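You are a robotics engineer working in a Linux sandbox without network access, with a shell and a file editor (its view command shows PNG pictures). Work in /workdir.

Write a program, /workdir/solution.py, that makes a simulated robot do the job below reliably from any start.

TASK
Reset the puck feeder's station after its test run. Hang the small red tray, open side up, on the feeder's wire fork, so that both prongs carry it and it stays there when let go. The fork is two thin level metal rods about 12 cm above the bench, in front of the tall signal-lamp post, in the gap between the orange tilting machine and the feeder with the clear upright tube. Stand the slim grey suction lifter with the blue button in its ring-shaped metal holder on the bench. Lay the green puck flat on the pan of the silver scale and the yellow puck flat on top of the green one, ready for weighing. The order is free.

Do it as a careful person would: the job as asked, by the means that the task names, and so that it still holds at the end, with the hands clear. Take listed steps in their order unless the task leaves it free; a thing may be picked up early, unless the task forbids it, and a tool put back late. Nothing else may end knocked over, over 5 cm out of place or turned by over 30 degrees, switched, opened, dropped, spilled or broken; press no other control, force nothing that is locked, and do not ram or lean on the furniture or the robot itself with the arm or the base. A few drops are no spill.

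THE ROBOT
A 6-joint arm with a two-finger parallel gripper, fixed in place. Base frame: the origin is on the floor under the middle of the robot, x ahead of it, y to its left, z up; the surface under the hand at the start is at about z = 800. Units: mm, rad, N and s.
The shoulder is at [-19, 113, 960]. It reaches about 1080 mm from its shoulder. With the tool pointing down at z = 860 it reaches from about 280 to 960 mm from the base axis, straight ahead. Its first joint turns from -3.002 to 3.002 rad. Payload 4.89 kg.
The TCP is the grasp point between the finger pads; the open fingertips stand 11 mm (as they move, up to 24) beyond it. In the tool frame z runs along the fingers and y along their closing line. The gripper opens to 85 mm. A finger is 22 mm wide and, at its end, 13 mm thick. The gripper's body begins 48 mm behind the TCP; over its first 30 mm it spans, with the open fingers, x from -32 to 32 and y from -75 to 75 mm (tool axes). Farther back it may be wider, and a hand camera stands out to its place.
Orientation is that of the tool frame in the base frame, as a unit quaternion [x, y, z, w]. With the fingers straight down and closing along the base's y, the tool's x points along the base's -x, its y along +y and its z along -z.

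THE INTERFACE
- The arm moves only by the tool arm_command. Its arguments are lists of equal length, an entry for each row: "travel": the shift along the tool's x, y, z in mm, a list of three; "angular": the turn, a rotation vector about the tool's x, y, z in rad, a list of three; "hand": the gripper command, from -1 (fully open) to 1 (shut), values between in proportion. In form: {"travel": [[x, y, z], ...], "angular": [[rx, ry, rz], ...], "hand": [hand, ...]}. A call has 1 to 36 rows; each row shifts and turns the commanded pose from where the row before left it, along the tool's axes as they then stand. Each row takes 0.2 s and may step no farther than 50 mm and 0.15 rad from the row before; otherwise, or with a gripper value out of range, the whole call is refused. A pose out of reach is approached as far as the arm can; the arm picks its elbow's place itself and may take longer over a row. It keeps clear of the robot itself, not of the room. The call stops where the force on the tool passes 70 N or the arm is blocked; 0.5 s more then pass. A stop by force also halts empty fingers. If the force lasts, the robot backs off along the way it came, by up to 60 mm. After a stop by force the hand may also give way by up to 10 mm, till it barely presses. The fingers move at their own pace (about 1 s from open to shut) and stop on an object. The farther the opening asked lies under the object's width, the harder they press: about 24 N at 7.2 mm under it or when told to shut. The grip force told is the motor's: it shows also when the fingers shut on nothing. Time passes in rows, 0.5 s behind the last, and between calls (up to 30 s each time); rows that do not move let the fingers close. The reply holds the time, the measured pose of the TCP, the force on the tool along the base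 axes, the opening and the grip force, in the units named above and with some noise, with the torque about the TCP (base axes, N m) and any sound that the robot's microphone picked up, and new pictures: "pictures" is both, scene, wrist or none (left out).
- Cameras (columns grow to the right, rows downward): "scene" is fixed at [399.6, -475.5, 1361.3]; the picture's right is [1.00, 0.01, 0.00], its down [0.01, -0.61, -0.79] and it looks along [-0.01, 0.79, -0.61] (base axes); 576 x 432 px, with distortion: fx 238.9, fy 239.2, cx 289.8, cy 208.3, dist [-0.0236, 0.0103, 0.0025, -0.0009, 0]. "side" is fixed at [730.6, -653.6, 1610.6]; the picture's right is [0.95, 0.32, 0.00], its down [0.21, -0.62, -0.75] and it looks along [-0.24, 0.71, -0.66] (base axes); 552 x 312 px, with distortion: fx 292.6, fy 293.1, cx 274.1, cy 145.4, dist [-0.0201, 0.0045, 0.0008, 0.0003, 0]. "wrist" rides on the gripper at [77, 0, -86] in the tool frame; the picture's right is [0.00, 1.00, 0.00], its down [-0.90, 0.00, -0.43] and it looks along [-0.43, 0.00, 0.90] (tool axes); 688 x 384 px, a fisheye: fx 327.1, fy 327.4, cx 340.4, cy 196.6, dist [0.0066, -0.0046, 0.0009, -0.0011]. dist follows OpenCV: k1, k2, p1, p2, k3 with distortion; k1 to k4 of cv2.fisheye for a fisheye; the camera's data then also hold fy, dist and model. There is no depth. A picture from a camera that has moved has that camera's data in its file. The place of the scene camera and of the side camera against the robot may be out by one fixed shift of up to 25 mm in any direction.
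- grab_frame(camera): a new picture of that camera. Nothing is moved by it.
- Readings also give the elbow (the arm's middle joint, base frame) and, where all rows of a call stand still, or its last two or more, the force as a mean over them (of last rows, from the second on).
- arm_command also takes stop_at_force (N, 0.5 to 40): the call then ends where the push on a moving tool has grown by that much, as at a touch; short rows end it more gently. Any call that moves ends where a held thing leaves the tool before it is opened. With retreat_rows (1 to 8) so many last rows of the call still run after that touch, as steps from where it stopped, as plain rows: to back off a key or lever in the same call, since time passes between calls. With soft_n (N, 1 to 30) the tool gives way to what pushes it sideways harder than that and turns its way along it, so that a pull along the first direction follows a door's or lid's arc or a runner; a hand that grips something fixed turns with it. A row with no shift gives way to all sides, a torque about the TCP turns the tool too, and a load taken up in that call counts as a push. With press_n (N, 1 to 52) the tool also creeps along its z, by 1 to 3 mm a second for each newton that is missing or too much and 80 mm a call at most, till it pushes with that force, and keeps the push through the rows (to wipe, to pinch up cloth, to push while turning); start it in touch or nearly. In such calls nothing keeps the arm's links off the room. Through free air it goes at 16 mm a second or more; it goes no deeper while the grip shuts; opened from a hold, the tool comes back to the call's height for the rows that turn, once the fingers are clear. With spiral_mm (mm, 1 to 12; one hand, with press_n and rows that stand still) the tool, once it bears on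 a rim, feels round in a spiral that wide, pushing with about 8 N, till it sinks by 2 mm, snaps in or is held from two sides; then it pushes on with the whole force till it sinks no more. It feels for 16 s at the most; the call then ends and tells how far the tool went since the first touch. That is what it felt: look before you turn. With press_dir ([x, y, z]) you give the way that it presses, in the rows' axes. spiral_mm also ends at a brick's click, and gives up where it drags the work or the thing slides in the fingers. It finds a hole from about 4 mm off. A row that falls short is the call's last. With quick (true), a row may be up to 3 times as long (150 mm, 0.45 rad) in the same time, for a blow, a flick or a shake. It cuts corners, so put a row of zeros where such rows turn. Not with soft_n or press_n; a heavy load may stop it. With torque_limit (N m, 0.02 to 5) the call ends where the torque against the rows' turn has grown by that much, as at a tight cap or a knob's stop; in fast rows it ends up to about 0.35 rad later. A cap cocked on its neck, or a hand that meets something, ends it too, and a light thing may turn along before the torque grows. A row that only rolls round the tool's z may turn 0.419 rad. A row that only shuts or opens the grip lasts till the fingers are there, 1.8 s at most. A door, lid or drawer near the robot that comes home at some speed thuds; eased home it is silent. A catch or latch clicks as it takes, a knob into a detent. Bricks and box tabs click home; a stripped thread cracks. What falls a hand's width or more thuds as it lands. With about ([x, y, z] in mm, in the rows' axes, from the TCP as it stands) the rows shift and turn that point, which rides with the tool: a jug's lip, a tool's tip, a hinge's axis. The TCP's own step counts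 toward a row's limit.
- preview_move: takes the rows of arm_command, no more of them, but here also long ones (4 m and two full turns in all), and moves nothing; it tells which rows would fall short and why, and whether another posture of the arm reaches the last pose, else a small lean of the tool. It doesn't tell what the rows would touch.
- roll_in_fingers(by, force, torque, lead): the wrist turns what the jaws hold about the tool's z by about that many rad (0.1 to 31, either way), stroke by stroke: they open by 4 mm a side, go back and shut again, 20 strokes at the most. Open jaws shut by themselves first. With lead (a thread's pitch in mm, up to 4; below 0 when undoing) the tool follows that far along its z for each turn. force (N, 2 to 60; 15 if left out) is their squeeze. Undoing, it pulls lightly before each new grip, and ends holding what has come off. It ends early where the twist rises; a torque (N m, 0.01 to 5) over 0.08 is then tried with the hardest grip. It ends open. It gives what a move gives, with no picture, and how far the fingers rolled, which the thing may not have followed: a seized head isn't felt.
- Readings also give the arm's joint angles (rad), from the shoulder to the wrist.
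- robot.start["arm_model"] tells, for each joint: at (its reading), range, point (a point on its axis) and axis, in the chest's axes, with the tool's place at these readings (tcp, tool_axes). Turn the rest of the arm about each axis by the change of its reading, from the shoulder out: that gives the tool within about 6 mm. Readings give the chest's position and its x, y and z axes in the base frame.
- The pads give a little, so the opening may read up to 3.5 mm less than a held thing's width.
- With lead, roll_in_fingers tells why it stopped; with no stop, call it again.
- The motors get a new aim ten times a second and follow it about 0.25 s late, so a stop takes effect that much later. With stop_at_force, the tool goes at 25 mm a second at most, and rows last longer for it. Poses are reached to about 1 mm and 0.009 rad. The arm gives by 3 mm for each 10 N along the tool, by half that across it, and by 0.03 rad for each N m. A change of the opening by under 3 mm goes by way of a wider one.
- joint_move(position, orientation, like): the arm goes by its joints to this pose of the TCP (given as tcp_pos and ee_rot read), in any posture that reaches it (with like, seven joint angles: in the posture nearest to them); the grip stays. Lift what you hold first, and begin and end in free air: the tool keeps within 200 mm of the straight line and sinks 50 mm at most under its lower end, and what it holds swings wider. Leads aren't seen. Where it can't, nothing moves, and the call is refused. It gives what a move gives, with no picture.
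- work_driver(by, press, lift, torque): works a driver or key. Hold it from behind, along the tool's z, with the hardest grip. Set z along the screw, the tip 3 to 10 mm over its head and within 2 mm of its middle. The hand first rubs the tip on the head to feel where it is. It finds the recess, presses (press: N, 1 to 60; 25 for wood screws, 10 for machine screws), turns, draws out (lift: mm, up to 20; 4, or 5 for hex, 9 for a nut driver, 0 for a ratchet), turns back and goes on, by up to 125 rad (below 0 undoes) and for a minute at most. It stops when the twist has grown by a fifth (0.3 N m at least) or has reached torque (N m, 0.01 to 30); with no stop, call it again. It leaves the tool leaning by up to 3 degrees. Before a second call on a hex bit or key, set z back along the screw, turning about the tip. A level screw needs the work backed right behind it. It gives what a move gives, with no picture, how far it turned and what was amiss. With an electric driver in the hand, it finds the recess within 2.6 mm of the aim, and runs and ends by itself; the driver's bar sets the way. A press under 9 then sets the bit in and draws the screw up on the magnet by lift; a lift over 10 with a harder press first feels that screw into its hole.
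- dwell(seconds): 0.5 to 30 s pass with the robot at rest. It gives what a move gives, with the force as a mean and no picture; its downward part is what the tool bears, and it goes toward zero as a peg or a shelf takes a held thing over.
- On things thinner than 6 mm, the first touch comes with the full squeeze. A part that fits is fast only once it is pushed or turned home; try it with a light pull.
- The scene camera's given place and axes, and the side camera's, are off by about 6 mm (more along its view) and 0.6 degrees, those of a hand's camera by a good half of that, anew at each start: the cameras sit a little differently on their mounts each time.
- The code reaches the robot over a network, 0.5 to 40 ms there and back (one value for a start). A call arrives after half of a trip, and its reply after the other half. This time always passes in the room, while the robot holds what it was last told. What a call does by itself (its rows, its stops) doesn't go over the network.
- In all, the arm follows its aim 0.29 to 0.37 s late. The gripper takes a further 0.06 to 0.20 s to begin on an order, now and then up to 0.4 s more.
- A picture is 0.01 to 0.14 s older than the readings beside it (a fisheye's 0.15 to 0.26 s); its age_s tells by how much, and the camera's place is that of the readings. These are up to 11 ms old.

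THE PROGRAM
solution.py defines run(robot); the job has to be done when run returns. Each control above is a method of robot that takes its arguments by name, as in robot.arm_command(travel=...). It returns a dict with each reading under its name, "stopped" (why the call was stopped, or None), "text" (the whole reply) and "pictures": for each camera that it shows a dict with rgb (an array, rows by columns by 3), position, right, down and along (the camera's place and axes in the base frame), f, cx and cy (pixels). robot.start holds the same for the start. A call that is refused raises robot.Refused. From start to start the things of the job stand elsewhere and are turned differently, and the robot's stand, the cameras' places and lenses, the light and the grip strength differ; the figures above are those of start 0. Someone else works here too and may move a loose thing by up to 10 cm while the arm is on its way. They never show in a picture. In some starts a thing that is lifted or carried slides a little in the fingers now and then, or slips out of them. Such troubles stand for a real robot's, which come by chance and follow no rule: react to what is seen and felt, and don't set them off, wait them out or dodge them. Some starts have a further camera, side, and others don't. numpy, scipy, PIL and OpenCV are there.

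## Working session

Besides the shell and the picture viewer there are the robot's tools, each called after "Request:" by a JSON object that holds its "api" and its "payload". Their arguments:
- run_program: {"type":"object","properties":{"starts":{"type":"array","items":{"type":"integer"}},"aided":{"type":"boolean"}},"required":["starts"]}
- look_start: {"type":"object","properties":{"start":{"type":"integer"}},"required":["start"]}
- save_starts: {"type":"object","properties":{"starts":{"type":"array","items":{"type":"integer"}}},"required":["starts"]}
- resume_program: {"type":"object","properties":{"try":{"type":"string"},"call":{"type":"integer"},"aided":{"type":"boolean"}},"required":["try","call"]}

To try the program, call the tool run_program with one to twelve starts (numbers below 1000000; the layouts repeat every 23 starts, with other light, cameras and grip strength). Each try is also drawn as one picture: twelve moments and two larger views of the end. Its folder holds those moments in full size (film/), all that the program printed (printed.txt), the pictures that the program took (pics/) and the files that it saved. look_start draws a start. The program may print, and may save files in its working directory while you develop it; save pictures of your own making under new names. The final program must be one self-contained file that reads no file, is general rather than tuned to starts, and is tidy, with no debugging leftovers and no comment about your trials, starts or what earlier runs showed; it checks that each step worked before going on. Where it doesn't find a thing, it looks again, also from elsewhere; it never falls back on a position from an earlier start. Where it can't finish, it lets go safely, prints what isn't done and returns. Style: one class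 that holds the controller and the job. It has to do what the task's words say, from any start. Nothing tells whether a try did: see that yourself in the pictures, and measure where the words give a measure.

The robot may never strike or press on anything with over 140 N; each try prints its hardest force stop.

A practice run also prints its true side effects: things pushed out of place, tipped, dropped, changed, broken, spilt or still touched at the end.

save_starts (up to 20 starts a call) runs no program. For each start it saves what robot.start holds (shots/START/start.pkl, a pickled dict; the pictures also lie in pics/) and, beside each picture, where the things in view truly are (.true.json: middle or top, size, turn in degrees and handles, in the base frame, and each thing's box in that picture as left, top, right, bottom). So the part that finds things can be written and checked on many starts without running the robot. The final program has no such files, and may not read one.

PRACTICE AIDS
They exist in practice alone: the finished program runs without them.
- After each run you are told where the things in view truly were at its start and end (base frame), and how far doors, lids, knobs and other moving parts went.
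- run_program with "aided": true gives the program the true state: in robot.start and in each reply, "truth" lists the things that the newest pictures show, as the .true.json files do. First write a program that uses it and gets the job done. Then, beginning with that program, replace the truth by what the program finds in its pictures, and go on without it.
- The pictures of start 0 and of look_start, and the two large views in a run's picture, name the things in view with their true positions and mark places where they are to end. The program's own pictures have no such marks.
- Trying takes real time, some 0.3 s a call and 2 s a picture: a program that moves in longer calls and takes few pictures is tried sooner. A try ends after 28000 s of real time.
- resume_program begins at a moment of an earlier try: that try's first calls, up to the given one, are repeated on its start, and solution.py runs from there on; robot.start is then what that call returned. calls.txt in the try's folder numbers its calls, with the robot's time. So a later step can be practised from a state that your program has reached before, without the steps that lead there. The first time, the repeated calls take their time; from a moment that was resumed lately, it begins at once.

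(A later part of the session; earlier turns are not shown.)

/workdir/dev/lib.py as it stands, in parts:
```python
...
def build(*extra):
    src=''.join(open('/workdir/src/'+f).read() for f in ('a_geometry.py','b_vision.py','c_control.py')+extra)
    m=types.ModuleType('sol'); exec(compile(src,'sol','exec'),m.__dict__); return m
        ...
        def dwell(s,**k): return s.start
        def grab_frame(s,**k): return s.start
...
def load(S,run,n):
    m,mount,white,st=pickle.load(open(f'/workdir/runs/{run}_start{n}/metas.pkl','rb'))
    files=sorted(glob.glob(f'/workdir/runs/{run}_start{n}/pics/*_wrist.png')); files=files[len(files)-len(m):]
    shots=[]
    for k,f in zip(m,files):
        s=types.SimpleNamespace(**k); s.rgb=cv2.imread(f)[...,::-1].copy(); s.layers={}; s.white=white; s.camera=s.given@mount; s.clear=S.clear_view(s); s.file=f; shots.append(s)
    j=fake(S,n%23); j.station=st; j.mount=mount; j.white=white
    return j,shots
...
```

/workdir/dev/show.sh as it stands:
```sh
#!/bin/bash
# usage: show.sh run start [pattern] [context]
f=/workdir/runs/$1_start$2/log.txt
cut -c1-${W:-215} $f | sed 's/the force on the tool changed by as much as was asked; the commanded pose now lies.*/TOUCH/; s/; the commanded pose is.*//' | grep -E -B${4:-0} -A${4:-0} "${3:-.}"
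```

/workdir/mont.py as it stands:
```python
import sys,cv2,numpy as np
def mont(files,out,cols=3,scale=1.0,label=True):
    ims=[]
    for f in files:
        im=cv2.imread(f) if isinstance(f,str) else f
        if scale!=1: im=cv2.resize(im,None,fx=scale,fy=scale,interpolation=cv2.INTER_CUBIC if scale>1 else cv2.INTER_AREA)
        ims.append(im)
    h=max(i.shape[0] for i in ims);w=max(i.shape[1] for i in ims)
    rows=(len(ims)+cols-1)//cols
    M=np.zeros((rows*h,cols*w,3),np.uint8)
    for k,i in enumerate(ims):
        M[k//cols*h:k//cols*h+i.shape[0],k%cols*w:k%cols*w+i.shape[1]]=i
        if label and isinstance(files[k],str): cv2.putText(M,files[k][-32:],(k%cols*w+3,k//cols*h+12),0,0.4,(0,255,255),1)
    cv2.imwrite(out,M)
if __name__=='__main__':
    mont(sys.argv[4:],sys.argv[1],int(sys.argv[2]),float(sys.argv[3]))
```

Request:
{"api": "run_program", "payload": {"starts": [3,5,6,8,9,10,12,14,15,16], "aided": true}}

```text
start 3: the program ran to its end; ended at 531 s after 439 calls; force stops 0; side effects: none; picture: runs/014_start3/film.png
truly, at the start (base frame, mm): catch tray middle [402.0, -209.0, 817.0], turned 91.0 degrees; tray fork under the feeder outlet top [931.0, -75.0, 925.0], turned -45.0 degrees; suction lifter middle [726.0, -408.0, 864.0], turned 85.0 degrees; lifter holder top [471.0, -710.0, 842.0], turned -45.0 degrees; puck middle [776.0, -546.0, 810.0], turned -9.0 degrees; bench scale pan top [285.0, -344.0, 818.0], turned -45.0 degrees; puck middle [818.0, -338.0, 810.0], turned 118.0 degrees; orange cradle middle [738.0, -74.0, 1057.0], turned to 41.0 degrees (shut -45.0, open 45.0)
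truly, at the end (base frame, mm): catch tray middle [927.0, -78.0, 942.0], turned 137.0 degrees; tray fork under the feeder outlet top [931.0, -75.0, 925.0], turned -45.0 degrees; suction lifter middle [471.0, -712.0, 872.0], turned 85.0 degrees; lifter holder top [471.0, -710.0, 842.0], turned -45.0 degrees; puck middle [865.0, -517.0, 810.0], turned -10.0 degrees; bench scale pan top [285.0, -344.0, 818.0], turned -45.0 degrees; puck middle [818.0, -338.0, 810.0], turned 118.0 degrees; lifter button middle [471.0, -712.0, 939.0], slid to -0.0 (shut 0.0, open 2.0); square block middle [446.0, -516.0, 814.0], turned -48.0 degrees; square block middle [403.0, -474.0, 814.0], turned -34.0 degrees; square block middle [488.0, -558.0, 814.0], turned -39.0 degrees; block tray middle [424.0, -537.0, 808.0], turned -46.0 degrees; orange cradle middle [738.0, -74.0, 1057.0], turned to 41.0 degrees (shut -45.0, open 45.0); square block middle [402.0, -560.0, 814.0], turned -53.0 degrees; square block middle [359.0, -517.0, 814.0], turned -40.0 degrees; square block middle [444.0, -602.0, 814.0], turned -43.0 degrees
truly, parts that move: orange cradle turns from -45 (shut) to 45 (open) degrees: 41 at the start, 41 to 41 on the way, 41 at the end; lifter button slides from 0 (shut) to 2 (open) mm: -0 at the start, -0 to -0 on the way, -0 at the end; bench scale tare button slides from 0 (shut) to 2 (open) mm: -0 at the start, -0 to -0 on the way, -0 at the end; mode switch turns from -35 (shut) to 35 (open) degrees: 35 at the start, 35 to 35 on the way, 35 at the end; pendant feed key slides from 0 (shut) to 2 (open) mm: -0 at the start, -0 to -0 on the way, -0 at the end; scan key slides from 0 (shut) to 2 (open) mm: -0 at the start, -0 to -0 on the way, -0 at the end; clear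 key slides from 0 (shut) to 2 (open) mm: -0 at the start, -0 to -0 on the way, -0 at the end; pusher slides from 0 (shut) to 78 (open) mm: 0 at the start, 0 to 0 on the way, 0 at the end
trouble: the fingers missed the green puck
trouble: no room to take the green puck
trouble: the green puck has to lie on the pan first
trouble: the green puck has to lie on the pan first
trouble: no room to take the green puck
trouble: no room to take the green puck
trouble: the green puck has to lie on the pan first
trouble: the green puck has to lie on the pan first
trouble: no room to take the green puck
trouble: no room to take the green puck
trouble: the green puck has to lie on the pan first
trouble: the green puck has to lie on the pan first
trouble: no room to take the green puck
trouble: no room to take the green puck
trouble: the green puck has to lie on the pan first
trouble: the green puck has to lie on the pan first
trouble: no room to take the green puck
trouble: no room to take the green puck
trouble: the green puck has to lie on the pan first
trouble: the green puck has to lie on the pan first
trouble: no room to take the green puck
trouble: no room to take the green puck
trouble: the green puck has to lie on the pan first
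trouble: the green puck has to lie on the pan first
trouble: no room to take the green puck
trouble: no room to take the green puck
trouble: the green puck has to lie on the pan first
trouble: the green puck has to lie on the pan first
trouble: no room to take the green puck
trouble: no room to take the green puck
trouble: the green puck has to lie on the pan first
trouble: the green puck has to lie on the pan first
not done: green puck, yellow puck

start 5: the program ran to its end; ended at 348 s after 258 calls; force stops 0; side effects: none; picture: runs/014_start5/film.png
truly, at the start (base frame, mm): catch tray middle [567.0, -306.0, 817.0], turned -163.0 degrees; tray fork under the feeder outlet top [931.0, -75.0, 925.0], turned -45.0 degrees; suction lifter middle [710.0, -373.0, 864.0], turned -83.0 degrees; lifter holder top [471.0, -710.0, 842.0], turned -45.0 degrees; puck middle [639.0, -426.0, 810.0], turned 173.0 degrees; bench scale pan top [335.0, -294.0, 818.0], turned -45.0 degrees; puck middle [743.0, -527.0, 810.0], turned 45.0 degrees; orange cradle middle [738.0, -74.0, 1057.0], turned to 41.0 degrees (shut -45.0, open 45.0); lifter button middle [710.0, -373.0, 931.0], slid to -0.0 (shut 0.0, open 2.0); square block middle [453.0, -423.0, 814.0], turned -34.0 degrees
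truly, at the end (base frame, mm): catch tray middle [927.0, -80.0, 942.0], turned 137.0 degrees; tray fork under the feeder outlet top [931.0, -75.0, 925.0], turned -45.0 degrees; suction lifter middle [472.0, -713.0, 872.0], turned -83.0 degrees; lifter holder top [471.0, -710.0, 842.0], turned -45.0 degrees; puck middle [335.0, -293.0, 828.0], turned 174.0 degrees; bench scale pan top [335.0, -294.0, 818.0], turned -45.0 degrees; puck middle [334.0, -293.0, 848.0], turned 45.0 degrees; square block middle [496.0, -466.0, 814.0], turned -48.0 degrees; square block middle [453.0, -423.0, 814.0], turned -34.0 degrees; square block middle [538.0, -508.0, 814.0], turned -39.0 degrees; square block middle [452.0, -510.0, 814.0], turned -53.0 degrees; block tray middle [475.0, -487.0, 808.0], turned -46.0 degrees; lifter button middle [472.0, -713.0, 939.0], slid to -0.0 (shut 0.0, open 2.0); square block middle [410.0, -467.0, 814.0], turned -40.0 degrees; square block middle [494.0, -552.0, 814.0], turned -43.0 degrees; orange cradle middle [738.0, -74.0, 1057.0], turned to 41.0 degrees (shut -45.0, open 45.0)
truly, parts that move: orange cradle turns from -45 (shut) to 45 (open) degrees: 41 at the start, 41 to 41 on the way, 41 at the end; lifter button slides from 0 (shut) to 2 (open) mm: -0 at the start, -0 to -0 on the way, -0 at the end; bench scale tare button slides from 0 (shut) to 2 (open) mm: -0 at the start, -0 to -0 on the way, -0 at the end; pendant feed key slides from 0 (shut) to 2 (open) mm: -0 at the start, -0 to -0 on the way, -0 at the end; scan key slides from 0 (shut) to 2 (open) mm: -0 at the start, -0 to -0 on the way, -0 at the end; mode switch turns from -35 (shut) to 35 (open) degrees: 35 at the start, 35 to 35 on the way, 35 at the end; clear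 key slides from 0 (shut) to 2 (open) mm: -0 at the start, -0 to -0 on the way, -0 at the end; stop button cap turns from 0 (shut) to 50 (open) degrees: -0 at the start, -0 to -0 on the way, -0 at the end
trouble: the fingers missed the tray
done

start 6: the program ran to its end; ended at 1083 s after 698 calls; force stops 0; side effects: none; picture: runs/014_start6/film.png
truly, at the start (base frame, mm): catch tray middle [507.0, 190.0, 817.0], turned -173.0 degrees; tray fork under the feeder outlet top [711.0, 605.0, 925.0], turned 0.0 degrees; suction lifter middle [750.0, 18.0, 864.0], turned -38.0 degrees; lifter holder top [835.0, -170.0, 842.0], turned 0.0 degrees; puck middle [888.0, 93.0, 810.0], turned 54.0 degrees; bench scale pan top [445.0, -113.0, 818.0], turned 0.0 degrees; puck middle [782.0, 273.0, 810.0], turned -144.0 degrees; lifter button middle [750.0, 18.0, 931.0], slid to -0.0 (shut 0.0, open 2.0); square block middle [620.0, -121.0, 814.0], turned 11.0 degrees; square block middle [620.0, -183.0, 814.0], turned 5.0 degrees; bench scale tare button middle [500.0, -217.0, 819.0], slid to -0.0 (shut 0.0, open 2.0); bench scale middle [445.0, -131.0, 809.0], turned 0.0 degrees; square block middle [680.0, -121.0, 814.0], turned -3.0 degrees; square block middle [680.0, -183.0, 814.0], turned -8.0 degrees; block tray middle [680.0, -151.0, 808.0], turned -1.0 degrees; square block middle [740.0, -121.0, 814.0], turned 6.0 degrees
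truly, at the end (base frame, mm): catch tray middle [710.0, 599.0, 942.0], turned -178.0 degrees; tray fork under the feeder outlet top [711.0, 605.0, 925.0], turned 0.0 degrees; suction lifter middle [912.0, -20.0, 816.0], turned -78.0 degrees; lifter holder top [835.0, -170.0, 842.0], turned 0.0 degrees; puck middle [446.0, -111.0, 828.0], turned 52.0 degrees; bench scale pan top [445.0, -113.0, 818.0], turned 0.0 degrees; puck middle [447.0, -112.0, 848.0], turned -143.0 degrees; orange cradle middle [574.0, 469.0, 1057.0], turned to 41.0 degrees (shut -45.0, open 45.0); square block middle [680.0, -121.0, 814.0], turned -3.0 degrees; square block middle [620.0, -121.0, 814.0], turned 11.0 degrees; square block middle [740.0, -121.0, 814.0], turned 6.0 degrees; box middle [1066.0, 120.0, 996.0], turned 1.0 degrees; block tray middle [680.0, -151.0, 808.0], turned -1.0 degrees
truly, parts that move: lifter button slides from 0 (shut) to 2 (open) mm: -0 at the start, -0 to -0 on the way, -0 at the end; bench scale tare button slides from 0 (shut) to 2 (open) mm: -0 at the start, -0 to -0 on the way, -0 at the end; orange cradle turns from -45 (shut) to 45 (open) degrees: 41 at the start, 41 to 41 on the way, 41 at the end; pendant feed key slides from 0 (shut) to 2 (open) mm: -0 at the start, -0 to -0 on the way, -0 at the end; scan key slides from 0 (shut) to 2 (open) mm: -0 at the start, -0 to -0 on the way, -0 at the end; mode switch turns from -35 (shut) to 35 (open) degrees: 35 at the start, 35 to 35 on the way, 35 at the end; clear key slides from 0 (shut) to 2 (open) mm: -0 at the start, -0 to -0 on the way, -0 at the end; pusher slides from 0 (shut) to 78 (open) mm: 0 at the start, 0 to 0 on the way, 0 at the end
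trouble: something is in the way
trouble: no room to take the lifter
trouble: the tray slipped out of the fingers
trouble: the green puck slipped out of the fingers
trouble: the yellow puck slipped out of the fingers
trouble: no room to take the lifter
trouble: no room to take the lifter
trouble: no room to take the lifter
trouble: no room to take the lifter
trouble: no room to take the lifter
trouble: no room to take the lifter
trouble: no room to take the lifter
trouble: no room to take the lifter
trouble: no room to take the lifter
trouble: no room to take the lifter
trouble: no room to take the lifter
trouble: no room to take the lifter
trouble: no room to take the lifter
trouble: no room to take the lifter
not done: lifter

start 8: the program ran to its end; ended at 466 s after 364 calls; force stops 0; side effects: none; picture: runs/014_start8/film.png
truly, at the start (base frame, mm): catch tray middle [577.0, 111.0, 817.0], turned 177.0 degrees; tray fork under the feeder outlet top [661.0, 555.0, 925.0], turned 0.0 degrees; suction lifter middle [775.0, -64.0, 864.0], turned 110.0 degrees; lifter holder top [785.0, -220.0, 842.0], turned 0.0 degrees; puck middle [867.0, -37.0, 810.0], turned -152.0 degrees; bench scale pan top [395.0, -67.0, 818.0], turned 0.0 degrees; puck middle [764.0, 313.0, 810.0], turned -4.0 degrees; lifter button middle [775.0, -64.0, 931.0], slid to -0.0 (shut 0.0, open 2.0); square block middle [570.0, -137.0, 814.0], turned 5.0 degrees; bench scale tare button middle [450.0, -171.0, 819.0], slid to -0.0 (shut 0.0, open 2.0); square block middle [630.0, -137.0, 814.0], turned -8.0 degrees; square block middle [570.0, -75.0, 814.0], turned 11.0 degrees; square block middle [630.0, -75.0, 814.0], turned -3.0 degrees; block tray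 middle [630.0, -105.0, 808.0], turned -1.0 degrees; square block middle [690.0, -137.0, 814.0], turned 2.0 degrees; bench scale middle [395.0, -85.0, 809.0], turned 0.0 degrees
truly, at the end (base frame, mm): catch tray middle [662.0, 552.0, 942.0], turned 176.0 degrees; tray fork under the feeder outlet top [661.0, 555.0, 925.0], turned 0.0 degrees; suction lifter middle [784.0, -221.0, 872.0], turned 110.0 degrees; lifter holder top [785.0, -220.0, 842.0], turned 0.0 degrees; puck middle [394.0, -67.0, 828.0], turned -156.0 degrees; bench scale pan top [395.0, -67.0, 818.0], turned 0.0 degrees; puck middle [394.0, -66.0, 848.0], turned -4.0 degrees; square block middle [630.0, -75.0, 814.0], turned -3.0 degrees; square block middle [570.0, -75.0, 814.0], turned 11.0 degrees; lifter button middle [784.0, -221.0, 939.0], slid to -0.0 (shut 0.0, open 2.0); square block middle [690.0, -75.0, 814.0], turned 6.0 degrees; block tray middle [630.0, -105.0, 808.0], turned -1.0 degrees; square block middle [630.0, -137.0, 814.0], turned -8.0 degrees; square block middle [570.0, -137.0, 814.0], turned 5.0 degrees; square block middle [690.0, -137.0, 814.0], turned 2.0 degrees; orange cradle middle [524.0, 419.0, 1057.0], turned to 41.0 degrees (shut -45.0, open 45.0)
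truly, parts that move: lifter button slides from 0 (shut) to 2 (open) mm: -0 at the start, -0 to -0 on the way, -0 at the end; bench scale tare button slides from 0 (shut) to 2 (open) mm: -0 at the start, -0 to -0 on the way, -0 at the end; orange cradle turns from -45 (shut) to 45 (open) degrees: 41 at the start, 41 to 41 on the way, 41 at the end; pendant feed key slides from 0 (shut) to 2 (open) mm: -0 at the start, -0 to -0 on the way, -0 at the end; scan key slides from 0 (shut) to 2 (open) mm: -0 at the start, -0 to -0 on the way, -0 at the end; clear key slides from 0 (shut) to 2 (open) mm: -0 at the start, -0 to -0 on the way, -0 at the end; mode switch turns from -35 (shut) to 35 (open) degrees: 35 at the start, 35 to 35 on the way, 35 at the end; pusher slides from 0 (shut) to 78 (open) mm: 0 at the start, 0 to 0 on the way, 0 at the end
trouble: the tray slipped out of the fingers
trouble: the tray slipped out of the fingers
trouble: no room to take the tray
trouble: no room to take the tray
trouble: no room to take the tray
trouble: no room to take the tray
trouble: no room to take the tray
trouble: no room to take the tray
trouble: no room to take the tray
trouble: no room to take the tray
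trouble: no room to take the tray
trouble: no room to take the tray
trouble: no room to take the tray
trouble: no room to take the tray
trouble: no room to take the tray
trouble: no room to take the tray
not done: tray

start 9: the program ran to its end; ended at 341 s after 228 calls; force stops 0; side effects: none; picture: runs/014_start9/film.png
truly, at the start (base frame, mm): catch tray middle [674.0, 164.0, 817.0], turned -30.0 degrees; tray fork under the feeder outlet top [661.0, 555.0, 925.0], turned 0.0 degrees; suction lifter middle [892.0, -69.0, 864.0], turned -136.0 degrees; lifter holder top [785.0, -220.0, 842.0], turned 0.0 degrees; puck middle [792.0, 202.0, 810.0], turned 120.0 degrees; bench scale pan top [395.0, -88.0, 818.0], turned 0.0 degrees; puck middle [788.0, 307.0, 810.0], turned 7.0 degrees; bench scale tare button middle [450.0, -192.0, 819.0], slid to -0.0 (shut 0.0, open 2.0); square block middle [570.0, -158.0, 814.0], turned 5.0 degrees; square block middle [630.0, -158.0, 814.0], turned -8.0 degrees; square block middle [570.0, -96.0, 814.0], turned 11.0 degrees; bench scale middle [395.0, -106.0, 809.0], turned 0.0 degrees; block tray middle [630.0, -126.0, 808.0], turned -1.0 degrees; square block middle [630.0, -96.0, 814.0], turned -3.0 degrees; square block middle [690.0, -158.0, 814.0], turned 2.0 degrees
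truly, at the end (base frame, mm): catch tray middle [662.0, 550.0, 942.0], turned 2.0 degrees; tray fork under the feeder outlet top [661.0, 555.0, 925.0], turned 0.0 degrees; suction lifter middle [785.0, -221.0, 872.0], turned -136.0 degrees; lifter holder top [785.0, -220.0, 842.0], turned 0.0 degrees; puck middle [394.0, -88.0, 828.0], turned 120.0 degrees; bench scale pan top [395.0, -88.0, 818.0], turned 0.0 degrees; puck middle [394.0, -87.0, 848.0], turned 8.0 degrees; lifter button middle [785.0, -221.0, 939.0], slid to -0.0 (shut 0.0, open 2.0); square block middle [630.0, -96.0, 814.0], turned -3.0 degrees; square block middle [570.0, -96.0, 814.0], turned 11.0 degrees; square block middle [690.0, -96.0, 814.0], turned 6.0 degrees; block tray middle [630.0, -126.0, 808.0], turned -1.0 degrees; square block middle [630.0, -158.0, 814.0], turned -8.0 degrees; square block middle [570.0, -158.0, 814.0], turned 5.0 degrees; orange cradle middle [524.0, 419.0, 1057.0], turned to 41.0 degrees (shut -45.0, open 45.0); square block middle [690.0, -158.0, 814.0], turned 2.0 degrees
truly, parts that move: bench scale tare button slides from 0 (shut) to 2 (open) mm: -0 at the start, -0 to -0 on the way, -0 at the end; orange cradle turns from -45 (shut) to 45 (open) degrees: 41 at the start, 41 to 41 on the way, 41 at the end; lifter button slides from 0 (shut) to 2 (open) mm: -0 at the start, -0 to -0 on the way, -0 at the end; mode switch turns from -35 (shut) to 35 (open) degrees: 35 at the start, 35 to 35 on the way, 35 at the end; pendant feed key slides from 0 (shut) to 2 (open) mm: -0 at the start, -0 to -0 on the way, -0 at the end; scan key slides from 0 (shut) to 2 (open) mm: -0 at the start, -0 to -0 on the way, -0 at the end; clear key slides from 0 (shut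) to 2 (open) mm: -0 at the start, -0 to -0 on the way, -0 at the end; red stop button slides from 0 (shut) to 6 (open) mm: -0 at the start, -0 to -0 on the way, -0 at the end
done

start 10: the program ran to its end; ended at 400 s after 281 calls; force stops 0; side effects: none; picture: runs/014_start10/film.png
truly, at the start (base frame, mm): catch tray middle [481.0, 57.0, 817.0], turned -55.0 degrees; tray fork under the feeder outlet top [611.0, 505.0, 925.0], turned 0.0 degrees; suction lifter middle [859.0, 53.0, 864.0], turned 15.0 degrees; lifter holder top [735.0, -270.0, 842.0], turned 0.0 degrees; puck middle [664.0, 15.0, 810.0], turned -87.0 degrees; bench scale pan top [345.0, -141.0, 818.0], turned 0.0 degrees; puck middle [815.0, 170.0, 810.0], turned 29.0 degrees; orange cradle middle [474.0, 369.0, 1057.0], turned to 41.0 degrees (shut -45.0, open 45.0); square block middle [520.0, -149.0, 814.0], turned 11.0 degrees; square block middle [580.0, -149.0, 814.0], turned -3.0 degrees; square block middle [640.0, -149.0, 814.0], turned 6.0 degrees; block tray middle [580.0, -179.0, 808.0], turned -1.0 degrees; square block middle [520.0, -211.0, 814.0], turned 5.0 degrees; bench scale middle [345.0, -159.0, 809.0], turned 0.0 degrees; square block middle [580.0, -211.0, 814.0], turned -8.0 degrees; lifter button middle [859.0, 53.0, 931.0], slid to -0.0 (shut 0.0, open 2.0)
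truly, at the end (base frame, mm): catch tray middle [612.0, 505.0, 942.0], turned 2.0 degrees; tray fork under the feeder outlet top [611.0, 505.0, 925.0], turned 0.0 degrees; suction lifter middle [736.0, -269.0, 872.0], turned 15.0 degrees; lifter holder top [735.0, -270.0, 842.0], turned 0.0 degrees; puck middle [346.0, -140.0, 828.0], turned -86.0 degrees; bench scale pan top [345.0, -141.0, 818.0], turned 0.0 degrees; puck middle [347.0, -140.0, 848.0], turned 30.0 degrees; lifter button middle [736.0, -269.0, 939.0], slid to -0.0 (shut 0.0, open 2.0); square block middle [580.0, -149.0, 814.0], turned -3.0 degrees; square block middle [520.0, -149.0, 814.0], turned 11.0 degrees; square block middle [640.0, -149.0, 814.0], turned 6.0 degrees; block tray middle [580.0, -179.0, 808.0], turned -1.0 degrees; square block middle [580.0, -211.0, 814.0], turned -8.0 degrees; orange cradle middle [474.0, 369.0, 1057.0], turned to 41.0 degrees (shut -45.0, open 45.0); square block middle [520.0, -211.0, 814.0], turned 5.0 degrees; square block middle [640.0, -211.0, 814.0], turned 2.0 degrees
truly, parts that move: orange cradle turns from -45 (shut) to 45 (open) degrees: 41 at the start, 41 to 41 on the way, 41 at the end; lifter button slides from 0 (shut) to 2 (open) mm: -0 at the start, -0 to -0 on the way, -0 at the end; bench scale tare button slides from 0 (shut) to 2 (open) mm: -0 at the start, -0 to -0 on the way, -0 at the end; pendant feed key slides from 0 (shut) to 2 (open) mm: -0 at the start, -0 to -0 on the way, -0 at the end; scan key slides from 0 (shut) to 2 (open) mm: -0 at the start, -0 to -0 on the way, -0 at the end; mode switch turns from -35 (shut) to 35 (open) degrees: 35 at the start, 35 to 35 on the way, 35 at the end; clear key slides from 0 (shut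) to 2 (open) mm: -0 at the start, -0 to -0 on the way, -0 at the end; pusher slides from 0 (shut) to 78 (open) mm: 0 at the start, 0 to 0 on the way, 0 at the end
trouble: the fingers missed the tray
done

start 12: the program ran to its end; ended at 312 s after 238 calls; force stops 0; side effects: none; picture: runs/014_start12/film.png
truly, at the start (base frame, mm): catch tray middle [302.0, 585.0, 817.0], turned 95.0 degrees; tray fork under the feeder outlet top [4.0, 860.0, 925.0], turned 45.0 degrees; suction lifter middle [474.0, 478.0, 864.0], turned -63.0 degrees; lifter holder top [640.0, 400.0, 842.0], turned 45.0 degrees; puck middle [432.0, 528.0, 810.0], turned -150.0 degrees; bench scale pan top [359.0, 129.0, 818.0], turned 45.0 degrees; puck middle [598.0, 562.0, 810.0], turned 4.0 degrees; lifter button middle [474.0, 478.0, 931.0], slid to -0.0 (shut 0.0, open 2.0); orange cradle middle [3.0, 667.0, 1057.0], turned to 41.0 degrees (shut -45.0, open 45.0)
truly, at the end (base frame, mm): catch tray middle [7.0, 857.0, 942.0], turned 47.0 degrees; tray fork under the feeder outlet top [4.0, 860.0, 925.0], turned 45.0 degrees; suction lifter middle [640.0, 398.0, 872.0], turned -64.0 degrees; lifter holder top [640.0, 400.0, 842.0], turned 45.0 degrees; puck middle [358.0, 132.0, 828.0], turned -145.0 degrees; bench scale pan top [359.0, 129.0, 818.0], turned 45.0 degrees; puck middle [357.0, 132.0, 848.0], turned 4.0 degrees; lifter button middle [640.0, 398.0, 939.0], slid to -0.0 (shut 0.0, open 2.0); orange cradle middle [3.0, 667.0, 1057.0], turned to 41.0 degrees (shut -45.0, open 45.0); box middle [598.0, 768.0, 996.0], turned 46.0 degrees; square block middle [530.0, 290.0, 814.0], turned 42.0 degrees; square block middle [488.0,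 247.0, 814.0], turned 56.0 degrees; square block middle [573.0, 332.0, 814.0], turned 51.0 degrees
truly, parts that move: lifter button slides from 0 (shut) to 2 (open) mm: -0 at the start, -0 to -0 on the way, -0 at the end; orange cradle turns from -45 (shut) to 45 (open) degrees: 41 at the start, 41 to 41 on the way, 41 at the end; pendant feed key slides from 0 (shut) to 2 (open) mm: -0 at the start, -0 to -0 on the way, -0 at the end; scan key slides from 0 (shut) to 2 (open) mm: -0 at the start, -0 to -0 on the way, -0 at the end; mode switch turns from -35 (shut) to 35 (open) degrees: 35 at the start, 35 to 35 on the way, 35 at the end; clear key slides from 0 (shut) to 2 (open) mm: -0 at the start, -0 to -0 on the way, -0 at the end; bench scale tare button slides from 0 (shut) to 2 (open) mm: -0 at the start, -0 to -0 on the way, -0 at the end; pusher slides from 0 (shut) to 78 (open) mm: 0 at the start, 0 to 0 on the way, 0 at the end
done

start 14: the program ran to its end; ended at 379 s after 263 calls; force stops 0; side effects: none; picture: runs/014_start14/film.png
truly, at the start (base frame, mm): catch tray middle [566.0, -430.0, 817.0], turned -119.0 degrees; tray fork under the feeder outlet top [860.0, -75.0, 925.0], turned -45.0 degrees; suction lifter middle [543.0, -644.0, 864.0], turned 163.0 degrees; lifter holder top [400.0, -710.0, 842.0], turned -45.0 degrees; puck middle [795.0, -331.0, 810.0], turned -120.0 degrees; bench scale pan top [268.0, -291.0, 818.0], turned -45.0 degrees; puck middle [813.0, -447.0, 810.0], turned 25.0 degrees; orange cradle middle [667.0, -74.0, 1057.0], turned to 41.0 degrees (shut -45.0, open 45.0); square block middle [386.0, -420.0, 814.0], turned -34.0 degrees; square block middle [429.0, -462.0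, 814.0], turned -48.0 degrees
truly, at the end (base frame, mm): catch tray middle [856.0, -77.0, 942.0], turned -40.0 degrees; tray fork under the feeder outlet top [860.0, -75.0, 925.0], turned -45.0 degrees; suction lifter middle [400.0, -712.0, 872.0], turned 163.0 degrees; lifter holder top [400.0, -710.0, 842.0], turned -45.0 degrees; puck middle [268.0, -290.0, 828.0], turned -119.0 degrees; bench scale pan top [268.0, -291.0, 818.0], turned -45.0 degrees; puck middle [266.0, -289.0, 848.0], turned 70.0 degrees; square block middle [429.0, -462.0, 814.0], turned -48.0 degrees; square block middle [386.0, -420.0, 814.0], turned -34.0 degrees; square block middle [471.0, -505.0, 814.0], turned -39.0 degrees; square block middle [385.0, -506.0, 814.0], turned -53.0 degrees; block tray middle [407.0, -483.0, 808.0], turned -46.0 degrees; lifter button middle [400.0, -712.0, 939.0], slid to -0.0 (shut 0.0, open 2.0); square block middle [342.0, -464.0, 814.0], turned -40.0 degrees; square block middle [427.0, -549.0, 814.0], turned -43.0 degrees; orange cradle middle [667.0, -74.0, 1057.0], turned to 41.0 degrees (shut -45.0, open 45.0)
truly, parts that move: orange cradle turns from -45 (shut) to 45 (open) degrees: 41 at the start, 41 to 41 on the way, 41 at the end; bench scale tare button slides from 0 (shut) to 2 (open) mm: -0 at the start, -0 to -0 on the way, -0 at the end; lifter button slides from 0 (shut) to 2 (open) mm: -0 at the start, -0 to -0 on the way, -0 at the end; pendant feed key slides from 0 (shut) to 2 (open) mm: -0 at the start, -0 to -0 on the way, -0 at the end; scan key slides from 0 (shut) to 2 (open) mm: -0 at the start, -0 to -0 on the way, -0 at the end; mode switch turns from -35 (shut) to 35 (open) degrees: 35 at the start, 35 to 35 on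 the way, 35 at the end; clear key slides from 0 (shut) to 2 (open) mm: -0 at the start, -0 to -0 on the way, -0 at the end; stop button cap turns from 0 (shut) to 50 (open) degrees: -0 at the start, -0 to -0 on the way, -0 at the end
done

start 15: the program ran to its end; ended at 307 s after 228 calls; force stops 0; side effects: none; picture: runs/014_start15/film.png
truly, at the start (base frame, mm): catch tray middle [605.0, 155.0, 817.0], turned 88.0 degrees; tray fork under the feeder outlet top [611.0, 655.0, 925.0], turned 0.0 degrees; suction lifter middle [827.0, 24.0, 864.0], turned -114.0 degrees; lifter holder top [735.0, -120.0, 842.0], turned 0.0 degrees; puck middle [848.0, 172.0, 810.0], turned 19.0 degrees; bench scale pan top [345.0, -62.0, 818.0], turned 0.0 degrees; puck middle [779.0, 259.0, 810.0], turned 124.0 degrees; square block middle [520.0, -132.0, 814.0], turned 5.0 degrees; square block middle [520.0, -70.0, 814.0], turned 11.0 degrees; bench scale tare button middle [400.0, -166.0, 819.0], slid to -0.0 (shut 0.0, open 2.0); square block middle [580.0, -132.0, 814.0], turned -8.0 degrees
truly, at the end (base frame, mm): catch tray middle [612.0, 651.0, 942.0], turned -178.0 degrees; tray fork under the feeder outlet top [611.0, 655.0, 925.0], turned 0.0 degrees; suction lifter middle [736.0, -121.0, 872.0], turned -114.0 degrees; lifter holder top [735.0, -120.0, 842.0], turned 0.0 degrees; puck middle [346.0, -61.0, 828.0], turned 79.0 degrees; bench scale pan top [345.0, -62.0, 818.0], turned 0.0 degrees; puck middle [345.0, -60.0, 848.0], turned 95.0 degrees; lifter button middle [736.0, -121.0, 939.0], slid to -0.0 (shut 0.0, open 2.0); orange cradle middle [474.0, 519.0, 1057.0], turned to 41.0 degrees (shut -45.0, open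 45.0); square block middle [580.0, -70.0, 814.0], turned -3.0 degrees; square block middle [520.0, -70.0, 814.0], turned 11.0 degrees; square block middle [640.0, -70.0, 814.0], turned 6.0 degrees; box middle [966.0, 170.0, 996.0], turned 1.0 degrees; block tray middle [580.0, -100.0, 808.0], turned -1.0 degrees
truly, parts that move: bench scale tare button slides from 0 (shut) to 2 (open) mm: -0 at the start, -0 to -0 on the way, -0 at the end; orange cradle turns from -45 (shut) to 45 (open) degrees: 41 at the start, 41 to 41 on the way, 41 at the end; lifter button slides from 0 (shut) to 2 (open) mm: -0 at the start, -0 to -0 on the way, -0 at the end; pendant feed key slides from 0 (shut) to 2 (open) mm: -0 at the start, -0 to -0 on the way, -0 at the end; scan key slides from 0 (shut) to 2 (open) mm: -0 at the start, -0 to -0 on the way, -0 at the end; mode switch turns from -35 (shut) to 35 (open) degrees: 35 at the start, 35 to 35 on the way, 35 at the end; clear key slides from 0 (shut) to 2 (open) mm: -0 at the start, -0 to -0 on the way, -0 at the end; pusher slides from 0 (shut) to 78 (open) mm: 0 at the start, 0 to 0 on the way, 0 at the end
done

start 16: the program ran to its end; ended at 305 s after 221 calls; force stops 0; side effects: none; picture: runs/014_start16/film.png
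truly, at the start (base frame, mm): catch tray middle [628.0, 82.0, 817.0], turned 29.0 degrees; tray fork under the feeder outlet top [661.0, 555.0, 925.0], turned 0.0 degrees; suction lifter middle [777.0, 162.0, 864.0], turned 6.0 degrees; lifter holder top [785.0, -220.0, 842.0], turned 0.0 degrees; puck middle [903.0, 120.0, 810.0], turned -128.0 degrees; bench scale pan top [357.0, -122.0, 818.0], turned 0.0 degrees; puck middle [824.0, -8.0, 810.0], turned -59.0 degrees; orange cradle middle [524.0, 419.0, 1057.0], turned to 41.0 degrees (shut -45.0, open 45.0); lifter button middle [777.0, 162.0, 931.0], slid to -0.0 (shut 0.0, open 2.0)
truly, at the end (base frame, mm): catch tray middle [660.0, 550.0, 942.0], turned 3.0 degrees; tray fork under the feeder outlet top [661.0, 555.0, 925.0], turned 0.0 degrees; suction lifter middle [785.0, -221.0, 872.0], turned 6.0 degrees; lifter holder top [785.0, -220.0, 842.0], turned 0.0 degrees; puck middle [357.0, -121.0, 828.0], turned -113.0 degrees; bench scale pan top [357.0, -122.0, 818.0], turned 0.0 degrees; puck middle [356.0, -121.0, 848.0], turned -74.0 degrees; lifter button middle [785.0, -221.0, 939.0], slid to -0.0 (shut 0.0, open 2.0); square block middle [652.0, -130.0, 814.0], turned 6.0 degrees; square block middle [592.0, -130.0, 814.0], turned -3.0 degrees; square block middle [532.0, -130.0, 814.0], turned 11.0 degrees; orange cradle middle [524.0, 419.0, 1057.0], turned to 41.0 degrees (shut -45.0, open 45.0); block tray middle [592.0, -160.0, 808.0], turned -1.0 degrees; square block middle [652.0, -192.0, 814.0], turned 2.0 degrees; square block middle [592.0, -192.0, 814.0], turned -8.0 degrees; box middle [1016.0, 70.0, 996.0], turned 1.0 degrees
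truly, parts that move: orange cradle turns from -45 (shut) to 45 (open) degrees: 41 at the start, 41 to 41 on the way, 41 at the end; lifter button slides from 0 (shut) to 2 (open) mm: -0 at the start, -0 to -0 on the way, -0 at the end; pendant feed key slides from 0 (shut) to 2 (open) mm: -0 at the start, -0 to -0 on the way, -0 at the end; scan key slides from 0 (shut) to 2 (open) mm: -0 at the start, -0 to -0 on the way, -0 at the end; mode switch turns from -35 (shut) to 35 (open) degrees: 35 at the start, 35 to 35 on the way, 35 at the end; clear key slides from 0 (shut) to 2 (open) mm: -0 at the start, -0 to -0 on the way, -0 at the end; bench scale tare button slides from 0 (shut) to 2 (open) mm: -0 at the start, -0 to -0 on the way, -0 at the end; pusher slides from 0 (shut) to 78 (open) mm: 0 at the start, 0 to 0 on the way, 0 at the end
done
```

```bash
cd /workdir
W=200; echo == 3; dev/show.sh 014 3 'TROUBLE' 2 | head -9; echo == 6;  dev/show.sh 014 6 | sed -n '7,34p'; echo == 8; dev/show.sh 014 8 'tray|TROUBLE|!' | sed -n '3,24p'
```

```text
== 3
 125  194.3 note green puck pics 23 - 23 shares [0.95] at [ 777.1 -545.9  810. ] slant 0.0 ERR [1.1 0.1 0. ] true tilt 0
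 130  202.8 BAD GRIP w 0.0 0.9 [-0.2  0.3 -0.6]
 132  205.8 TROUBLE the fingers missed the green puck [ 202.  -465.3  896.    45.2   20. ] ['<lambda>', 'lay_puck', 'pick', 'pick']
 142  216.2 note green puck pics 24 - 25 shares [1.0] at [ 866.  -517.1  810. ] slant 0.0 ERR [ 1.  -0.1  0. ] true tilt 0
 142  216.2 PICK green puck False
 142  216.2 TROUBLE no room to take the green puck [ 161.8 -419.1 1009.2  -19.8   15. ] ['<lambda>', 'lay_puck', 'pick', 'pick']
 143  219.8 TROUBLE the green puck has to lie on the pan first [ 146.1 -414.7 1068.2  -19.8   15. ] ['<lambda>', 'lay_puck']
 153  230.4 note yellow puck pics 26 - 27 shares [0.93] at [ 819.1 -338.1  810. ] slant 0.0 ERR [ 1.1 -0.1  0. ] true tilt 0
 153  230.4 TROUBLE the green puck has to lie on the pan first [  58.7 -316.3 1008.7   45.    15.3] ['<lambda>', 'lay_puck']
== 6
  44   44.5 PICK lifter False
  49   63.0 note lifter pics 11 - 11 shares [0.61] at [750.2  18.5 864.5] slant 0.0 ERR [0.2 0.5 0.5] true tilt 0
  60   77.5 picked [  22.2 -590.6  937.7   14.9   25.1] w 30.2 F [-1.0, -0.3, -0.9] 30.3 bias [ 0.2  1.2 -0.2] [ 0.6 -0.4 -0.3] share 0.73
  63   83.8    ! arm_command [836.3, -136.1, 981.2] F [0.2, 0.1, -1.2] w 30.7 stopped in row 2: TOUCH
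  64   85.1 TROUBLE something is in the way [ 127.9 -714.2  981.7   15.1   25. ] ['seat_lifter', 'deliver', 'travel', 'follow']
  69   96.5 released [ 116.  -646.3  993.8   15.    24.6]
  78  104.6 note lifter pics 13 - 14 shares [0.07, 0.09, 0.14, 0.15, 0.11, 0.1, 0.17, 0.21, 0.16, 0.17, 0.48, 0.52] at [908.5 -20.4 820. ] slant 90.0 ERR [-3.5 -0.4  4. ] true tilt 90
  78  104.6 PICK lifter False
  78  104.6 TROUBLE no room to take the lifter [  97.  -586.8 1098.7  -50.4   14.8] ['seat_lifter', 'pick', 'pick']
  87  122.3 fork [710.7 604.5 925. ] [-0.3 -0.5 -0. ] mount [-2.8  2.  -5.9]
  87  122.3 PICK tray True
  92  138.9 note tray pics 17 - 17 shares [0.93] at [507.3 191.  817.5] slant 0.0 ERR [0.3 1.  0.5] true tilt 0 yawerr -0.3
 102  157.9 picked [-153.6 -473.4  870.3   96.3   38.1] w 3.0 F [-0.6, 0.8, -0.3] 36.0 bias [ 0.   0.3 -0.4] [0.1 0.3 0.1] share 0.93
 105  165.3    ! arm_command [753.6, 74.3, 886.7] F [-0.8, 0.0, -0.7] w 0.2 stopped in row 10: the held thing left the tool
 105  165.3 TROUBLE the tray slipped out of the fingers [  42.6 -530.3  886.7   95.1   37.5] ['hang_tray', 'deliver', 'travel', 'follow', 'send', 'read']
 115  177.6 note tray pics 19 - 20 shares [1.0] at [603.  140.7 817.5] slant 0.0 ERR [ 1.  -0.3  0.5] true tilt 0 yawerr -0.4
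 115  177.6 PICK tray True
 120  189.4 note tray pics 21 - 21 shares [0.92] at [602.4 141.6 817.5] slant 0.0 ERR [0.4 0.6 0.5] true tilt 0 yawerr -0.4
 130  205.5 picked [ -58.7 -524.4  869.7   95.8   37.9] w 2.8 F [-0.1, 0.0, -0.9] 36.1 bias [-0.5  0.3  0.1] [ 0.   0.1 -0. ] share 1.00
 135  213.8 grip tray pic 23 shares [0.96]
 135  213.8      moved [ 0.7 -0.6 -0.9] [-0.1 -2.3 -0. ] at [725.3 461.4 964. ] slant 0.7 ERR [0.3 0.4 2. ] true tilt 2 yawerr 0.0 | before:  [-0.2  0.6 -0. ] true tilt 2 yawerr -0.0
 142  226.7 lower True dz 3.1 [ 45.2 -43.5 969.4  92.4  36. ] F [-0.3, 0.6, 1.2]
 144  231.5 released [  44.8  -77.3 1018.3   92.4   35.4]
 153  237.8 note tray pics 24 - 25 shares [0.81, 0.9] at [710.4 599.8 942.5] slant 0.0 ERR [0.4 0.8 0.5] true tilt 0 yawerr 0.9
 153  237.8 PICK green puck False
 158  244.1 note green puck pics 26 - 26 shares [0.99] at [887.7  92.7 810. ] slant 0.0 ERR [-0.3 -0.3  0. ] true tilt 0
 172  261.2 picked [ 177.3 -513.2  861.3  120.2   -0.1] w 53.3 F [-0.1, -0.3, -1.1] 39.5 bias [0.3 0.7 1.3] [-0.2 -3.1  0. ] share 0.87
 174  264.8    ! arm_command [608.8, 36.2, 861.5] F [-0.2, -0.8, 1.8] w 0.0 stopped in row 14: the held thing left the tool
== 8
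  44   45.4 note block tray pics 0 - 10 shares [0.9] at [ 629.7 -104.8  812.5] slant 0.0 ERR [-0.3  0.2  4.5] true tilt 0
--
  92  126.3 PICK tray True
  97  136.1 note tray pics 18 - 18 shares [0.91] at [575.6 112.6 817.5] slant 0.0 ERR [-1.4  1.6  0.5] true tilt 0 yawerr -0.4
--
 108  154.2    ! arm_command [780.0, 172.2, 894.8] F [0.1, 1.0, -0.9] w 0.3 stopped in row 13: the held thing left the tool
 108  154.2 TROUBLE the tray slipped out of the fingers [ 119.8 -382.9  894.8   91.2   37.8] ['hang_tray', 'deliver', 'travel', 'follow', 'send', 'read']
 118  166.6 note tray pics 20 - 21 shares [0.95] at [714.6 141.4 817.5] slant 0.0 ERR [-0.4  0.4  0.5] true tilt 0 yawerr -0.1
 118  166.6 PICK tray True
 123  175.7 note tray pics 22 - 22 shares [1.0] at [714.1 142.1 817.5] slant 0.0 ERR [-0.9  1.1  0.5] true tilt 0 yawerr -0.3
--
 134  192.8 grip tray pic 24 shares [0.23, 0.87]
--
 143  209.7    ! arm_command [702.4, 495.9, 1000.9] F [-0.3, -0.4, -0.2] w 0.0 stopped in row 3: the held thing left the tool
 143  209.7 TROUBLE the tray slipped out of the fingers [  42.   -59.2 1000.9   92.1   40.7] ['hang_tray', 'deliver', 'send', 'read']
--
 228  327.3 note tray pics 35 - 36 shares [0.51, 0.65, 0.16, 0.26] at [645.3 572.2 933.3] slant 13.0 ERR [-16.7  20.2  -8.7] true tilt 0 yawerr 85.8
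 228  327.3 PICK tray False
 228  327.3 TROUBLE no room to take the tray [  45.  -151.5 1000.    92.2   35.8] ['hang_tray', 'pick', 'pick']
 238  337.3 note tray pics 37 - 38 shares [0.49, 0.66, 0.32, 0.35] at [645.3 571.5 933.1] slant 13.3 ERR [-16.7  19.5  -8.9] true tilt 0 yawerr 85.5
 238  337.3 PICK tray False
 238  337.3 TROUBLE no room to take the tray [  45.6 -150.9 1000.3   92.2   35.8] ['hang_tray', 'pick', 'pick']
```

```bash
cd /workdir && dev/show.sh 014 8 | sed -n '/grip tray pic 24/,+9p' | cut -c1-200; cat > /tmp/t.py <<'E'
import sys; sys.path.insert(0,'dev')
from lib import *
S=build(); j,sh=load(S,'014',8)
for k in (23,24,25,26): print(k,sh[k].held,[(t['centre'],t['yaw'],t['tilt']) for t in sh[k].truth if t['name']=='catch tray'])
j6,s6=load(S,'014',6)
mont([sh[k].file for k in (23,24,35,36)]+[s6[13].file,s6[14].file],'/tmp/m.png',2,1)
E
python3 /tmp/t.py; sed -n 60,70p runs/014_start6/calls.txt | tr '\n' ';'
```

```text
 134  192.8 grip tray pic 24 shares [0.23, 0.87]
 134  192.8      moved [ 7.3 -1.8 21.5] [ 2.1  2.7 -1.7] at [673.8 419.3 936.2] slant 4.2 ERR [-1.2  0.3 -2.8] true tilt 6 yawerr 1.9 | before:  [-3.9 -6.3 22.5] true tilt 6 yawerr 2.0
 141  207.2 lower False dz -5.5 [ 40.1 -51.4 983.6  92.   40.8] F [0.6, 0.9, -0.2]
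 143  209.7    ! arm_command [702.4, 495.9, 1000.9] F [-0.3, -0.4, -0.2] w 0.0 stopped in row 3: the held thing left the tool
 143  209.7 TROUBLE the tray slipped out of the fingers [  42.   -59.2 1000.9   92.1   40.7] ['hang_tray', 'deliver', 'send', 'read']
 144  212.8 PICK green puck False
 149  220.5 note green puck pics 25 - 25 shares [1.0] at [866.  -35.9 810. ] slant 0.0 ERR [-1.   1.1  0. ] true tilt 0
 156  232.2 picked [ 206.3 -591.9  860.1   74.9    0.4] w 54.0 F [0.3, -0.6, -0.5] 24.2 bias [0.4 0.8 0.5] [-0.2 -3.1  0. ] share 0.77
 160  239.2 grip green puck pic 27 shares [0.75]
 160  239.2      moved [ 0.4 -0.2  3.6] [ 0.2 -0.3 -0. ] at [394.8 -65.7 852.2] slant 0.4 ERR [-0.2  0.3 -0.8] true tilt 0 | before:  [-0.4  0.7  2.8] true tilt 0
23 None [([714.0, 141.0, 818.0], -179.0, 0)]
24 tray [([675.0, 419.0, 939.0], -178.0, 6)]
25 None [([662.0, 552.0, 942.0], 176.0, 0)]
26 None [([662.0, 552.0, 942.0], 176.0, 0)]
60 77.5 s arm_command;61 77.9 s preview_move;62 81.6 s arm_command;63 83.8 s arm_command;64 85.1 s arm_command;65 89.4 s preview_move;66 90.8 s arm_command;67 92.2 s arm_command;68 93.4 s arm_command;69 96.5 s arm_command;70 98.0 s arm_command;
```

View /tmp/m.png

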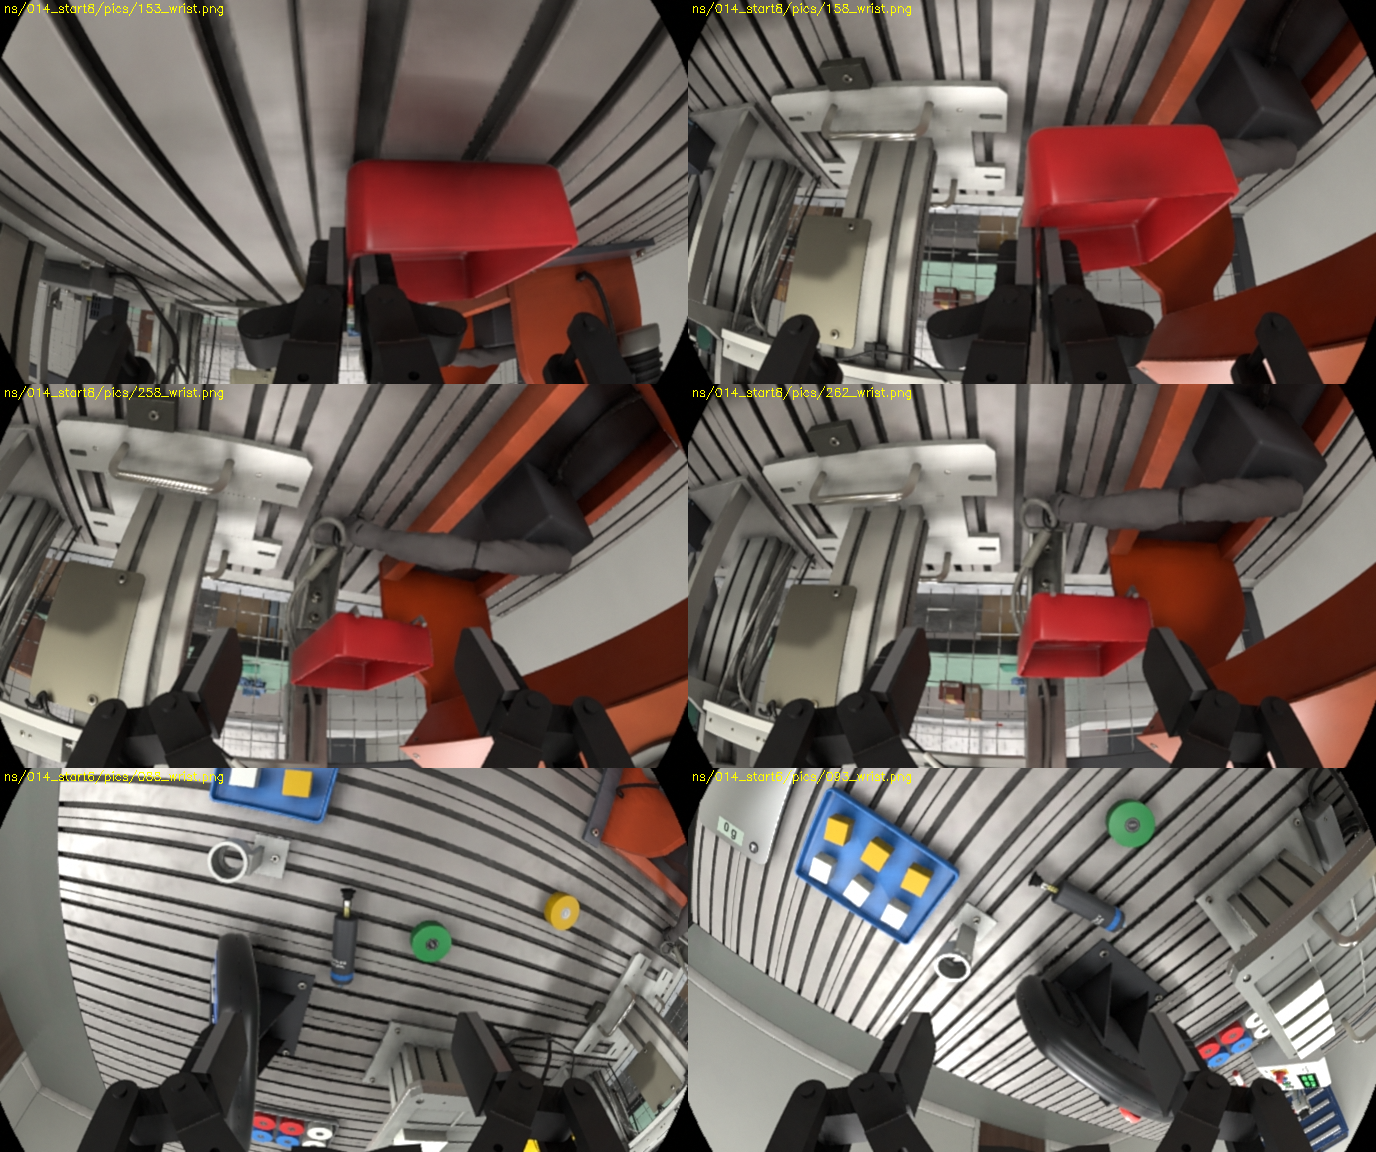

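```bash
cd /workdir && cat > solution.py <<'E'
def run(robot):
    robot.dwell(seconds=0.5)
    r=robot.grab_frame(camera="wrist")
    print(list(robot.start.keys()))
    print(robot.start['tcp_pos'],robot.start['width'],[t for t in r['truth'] if 'lifter' in t['name']])
E
```

```text
(no output)
```

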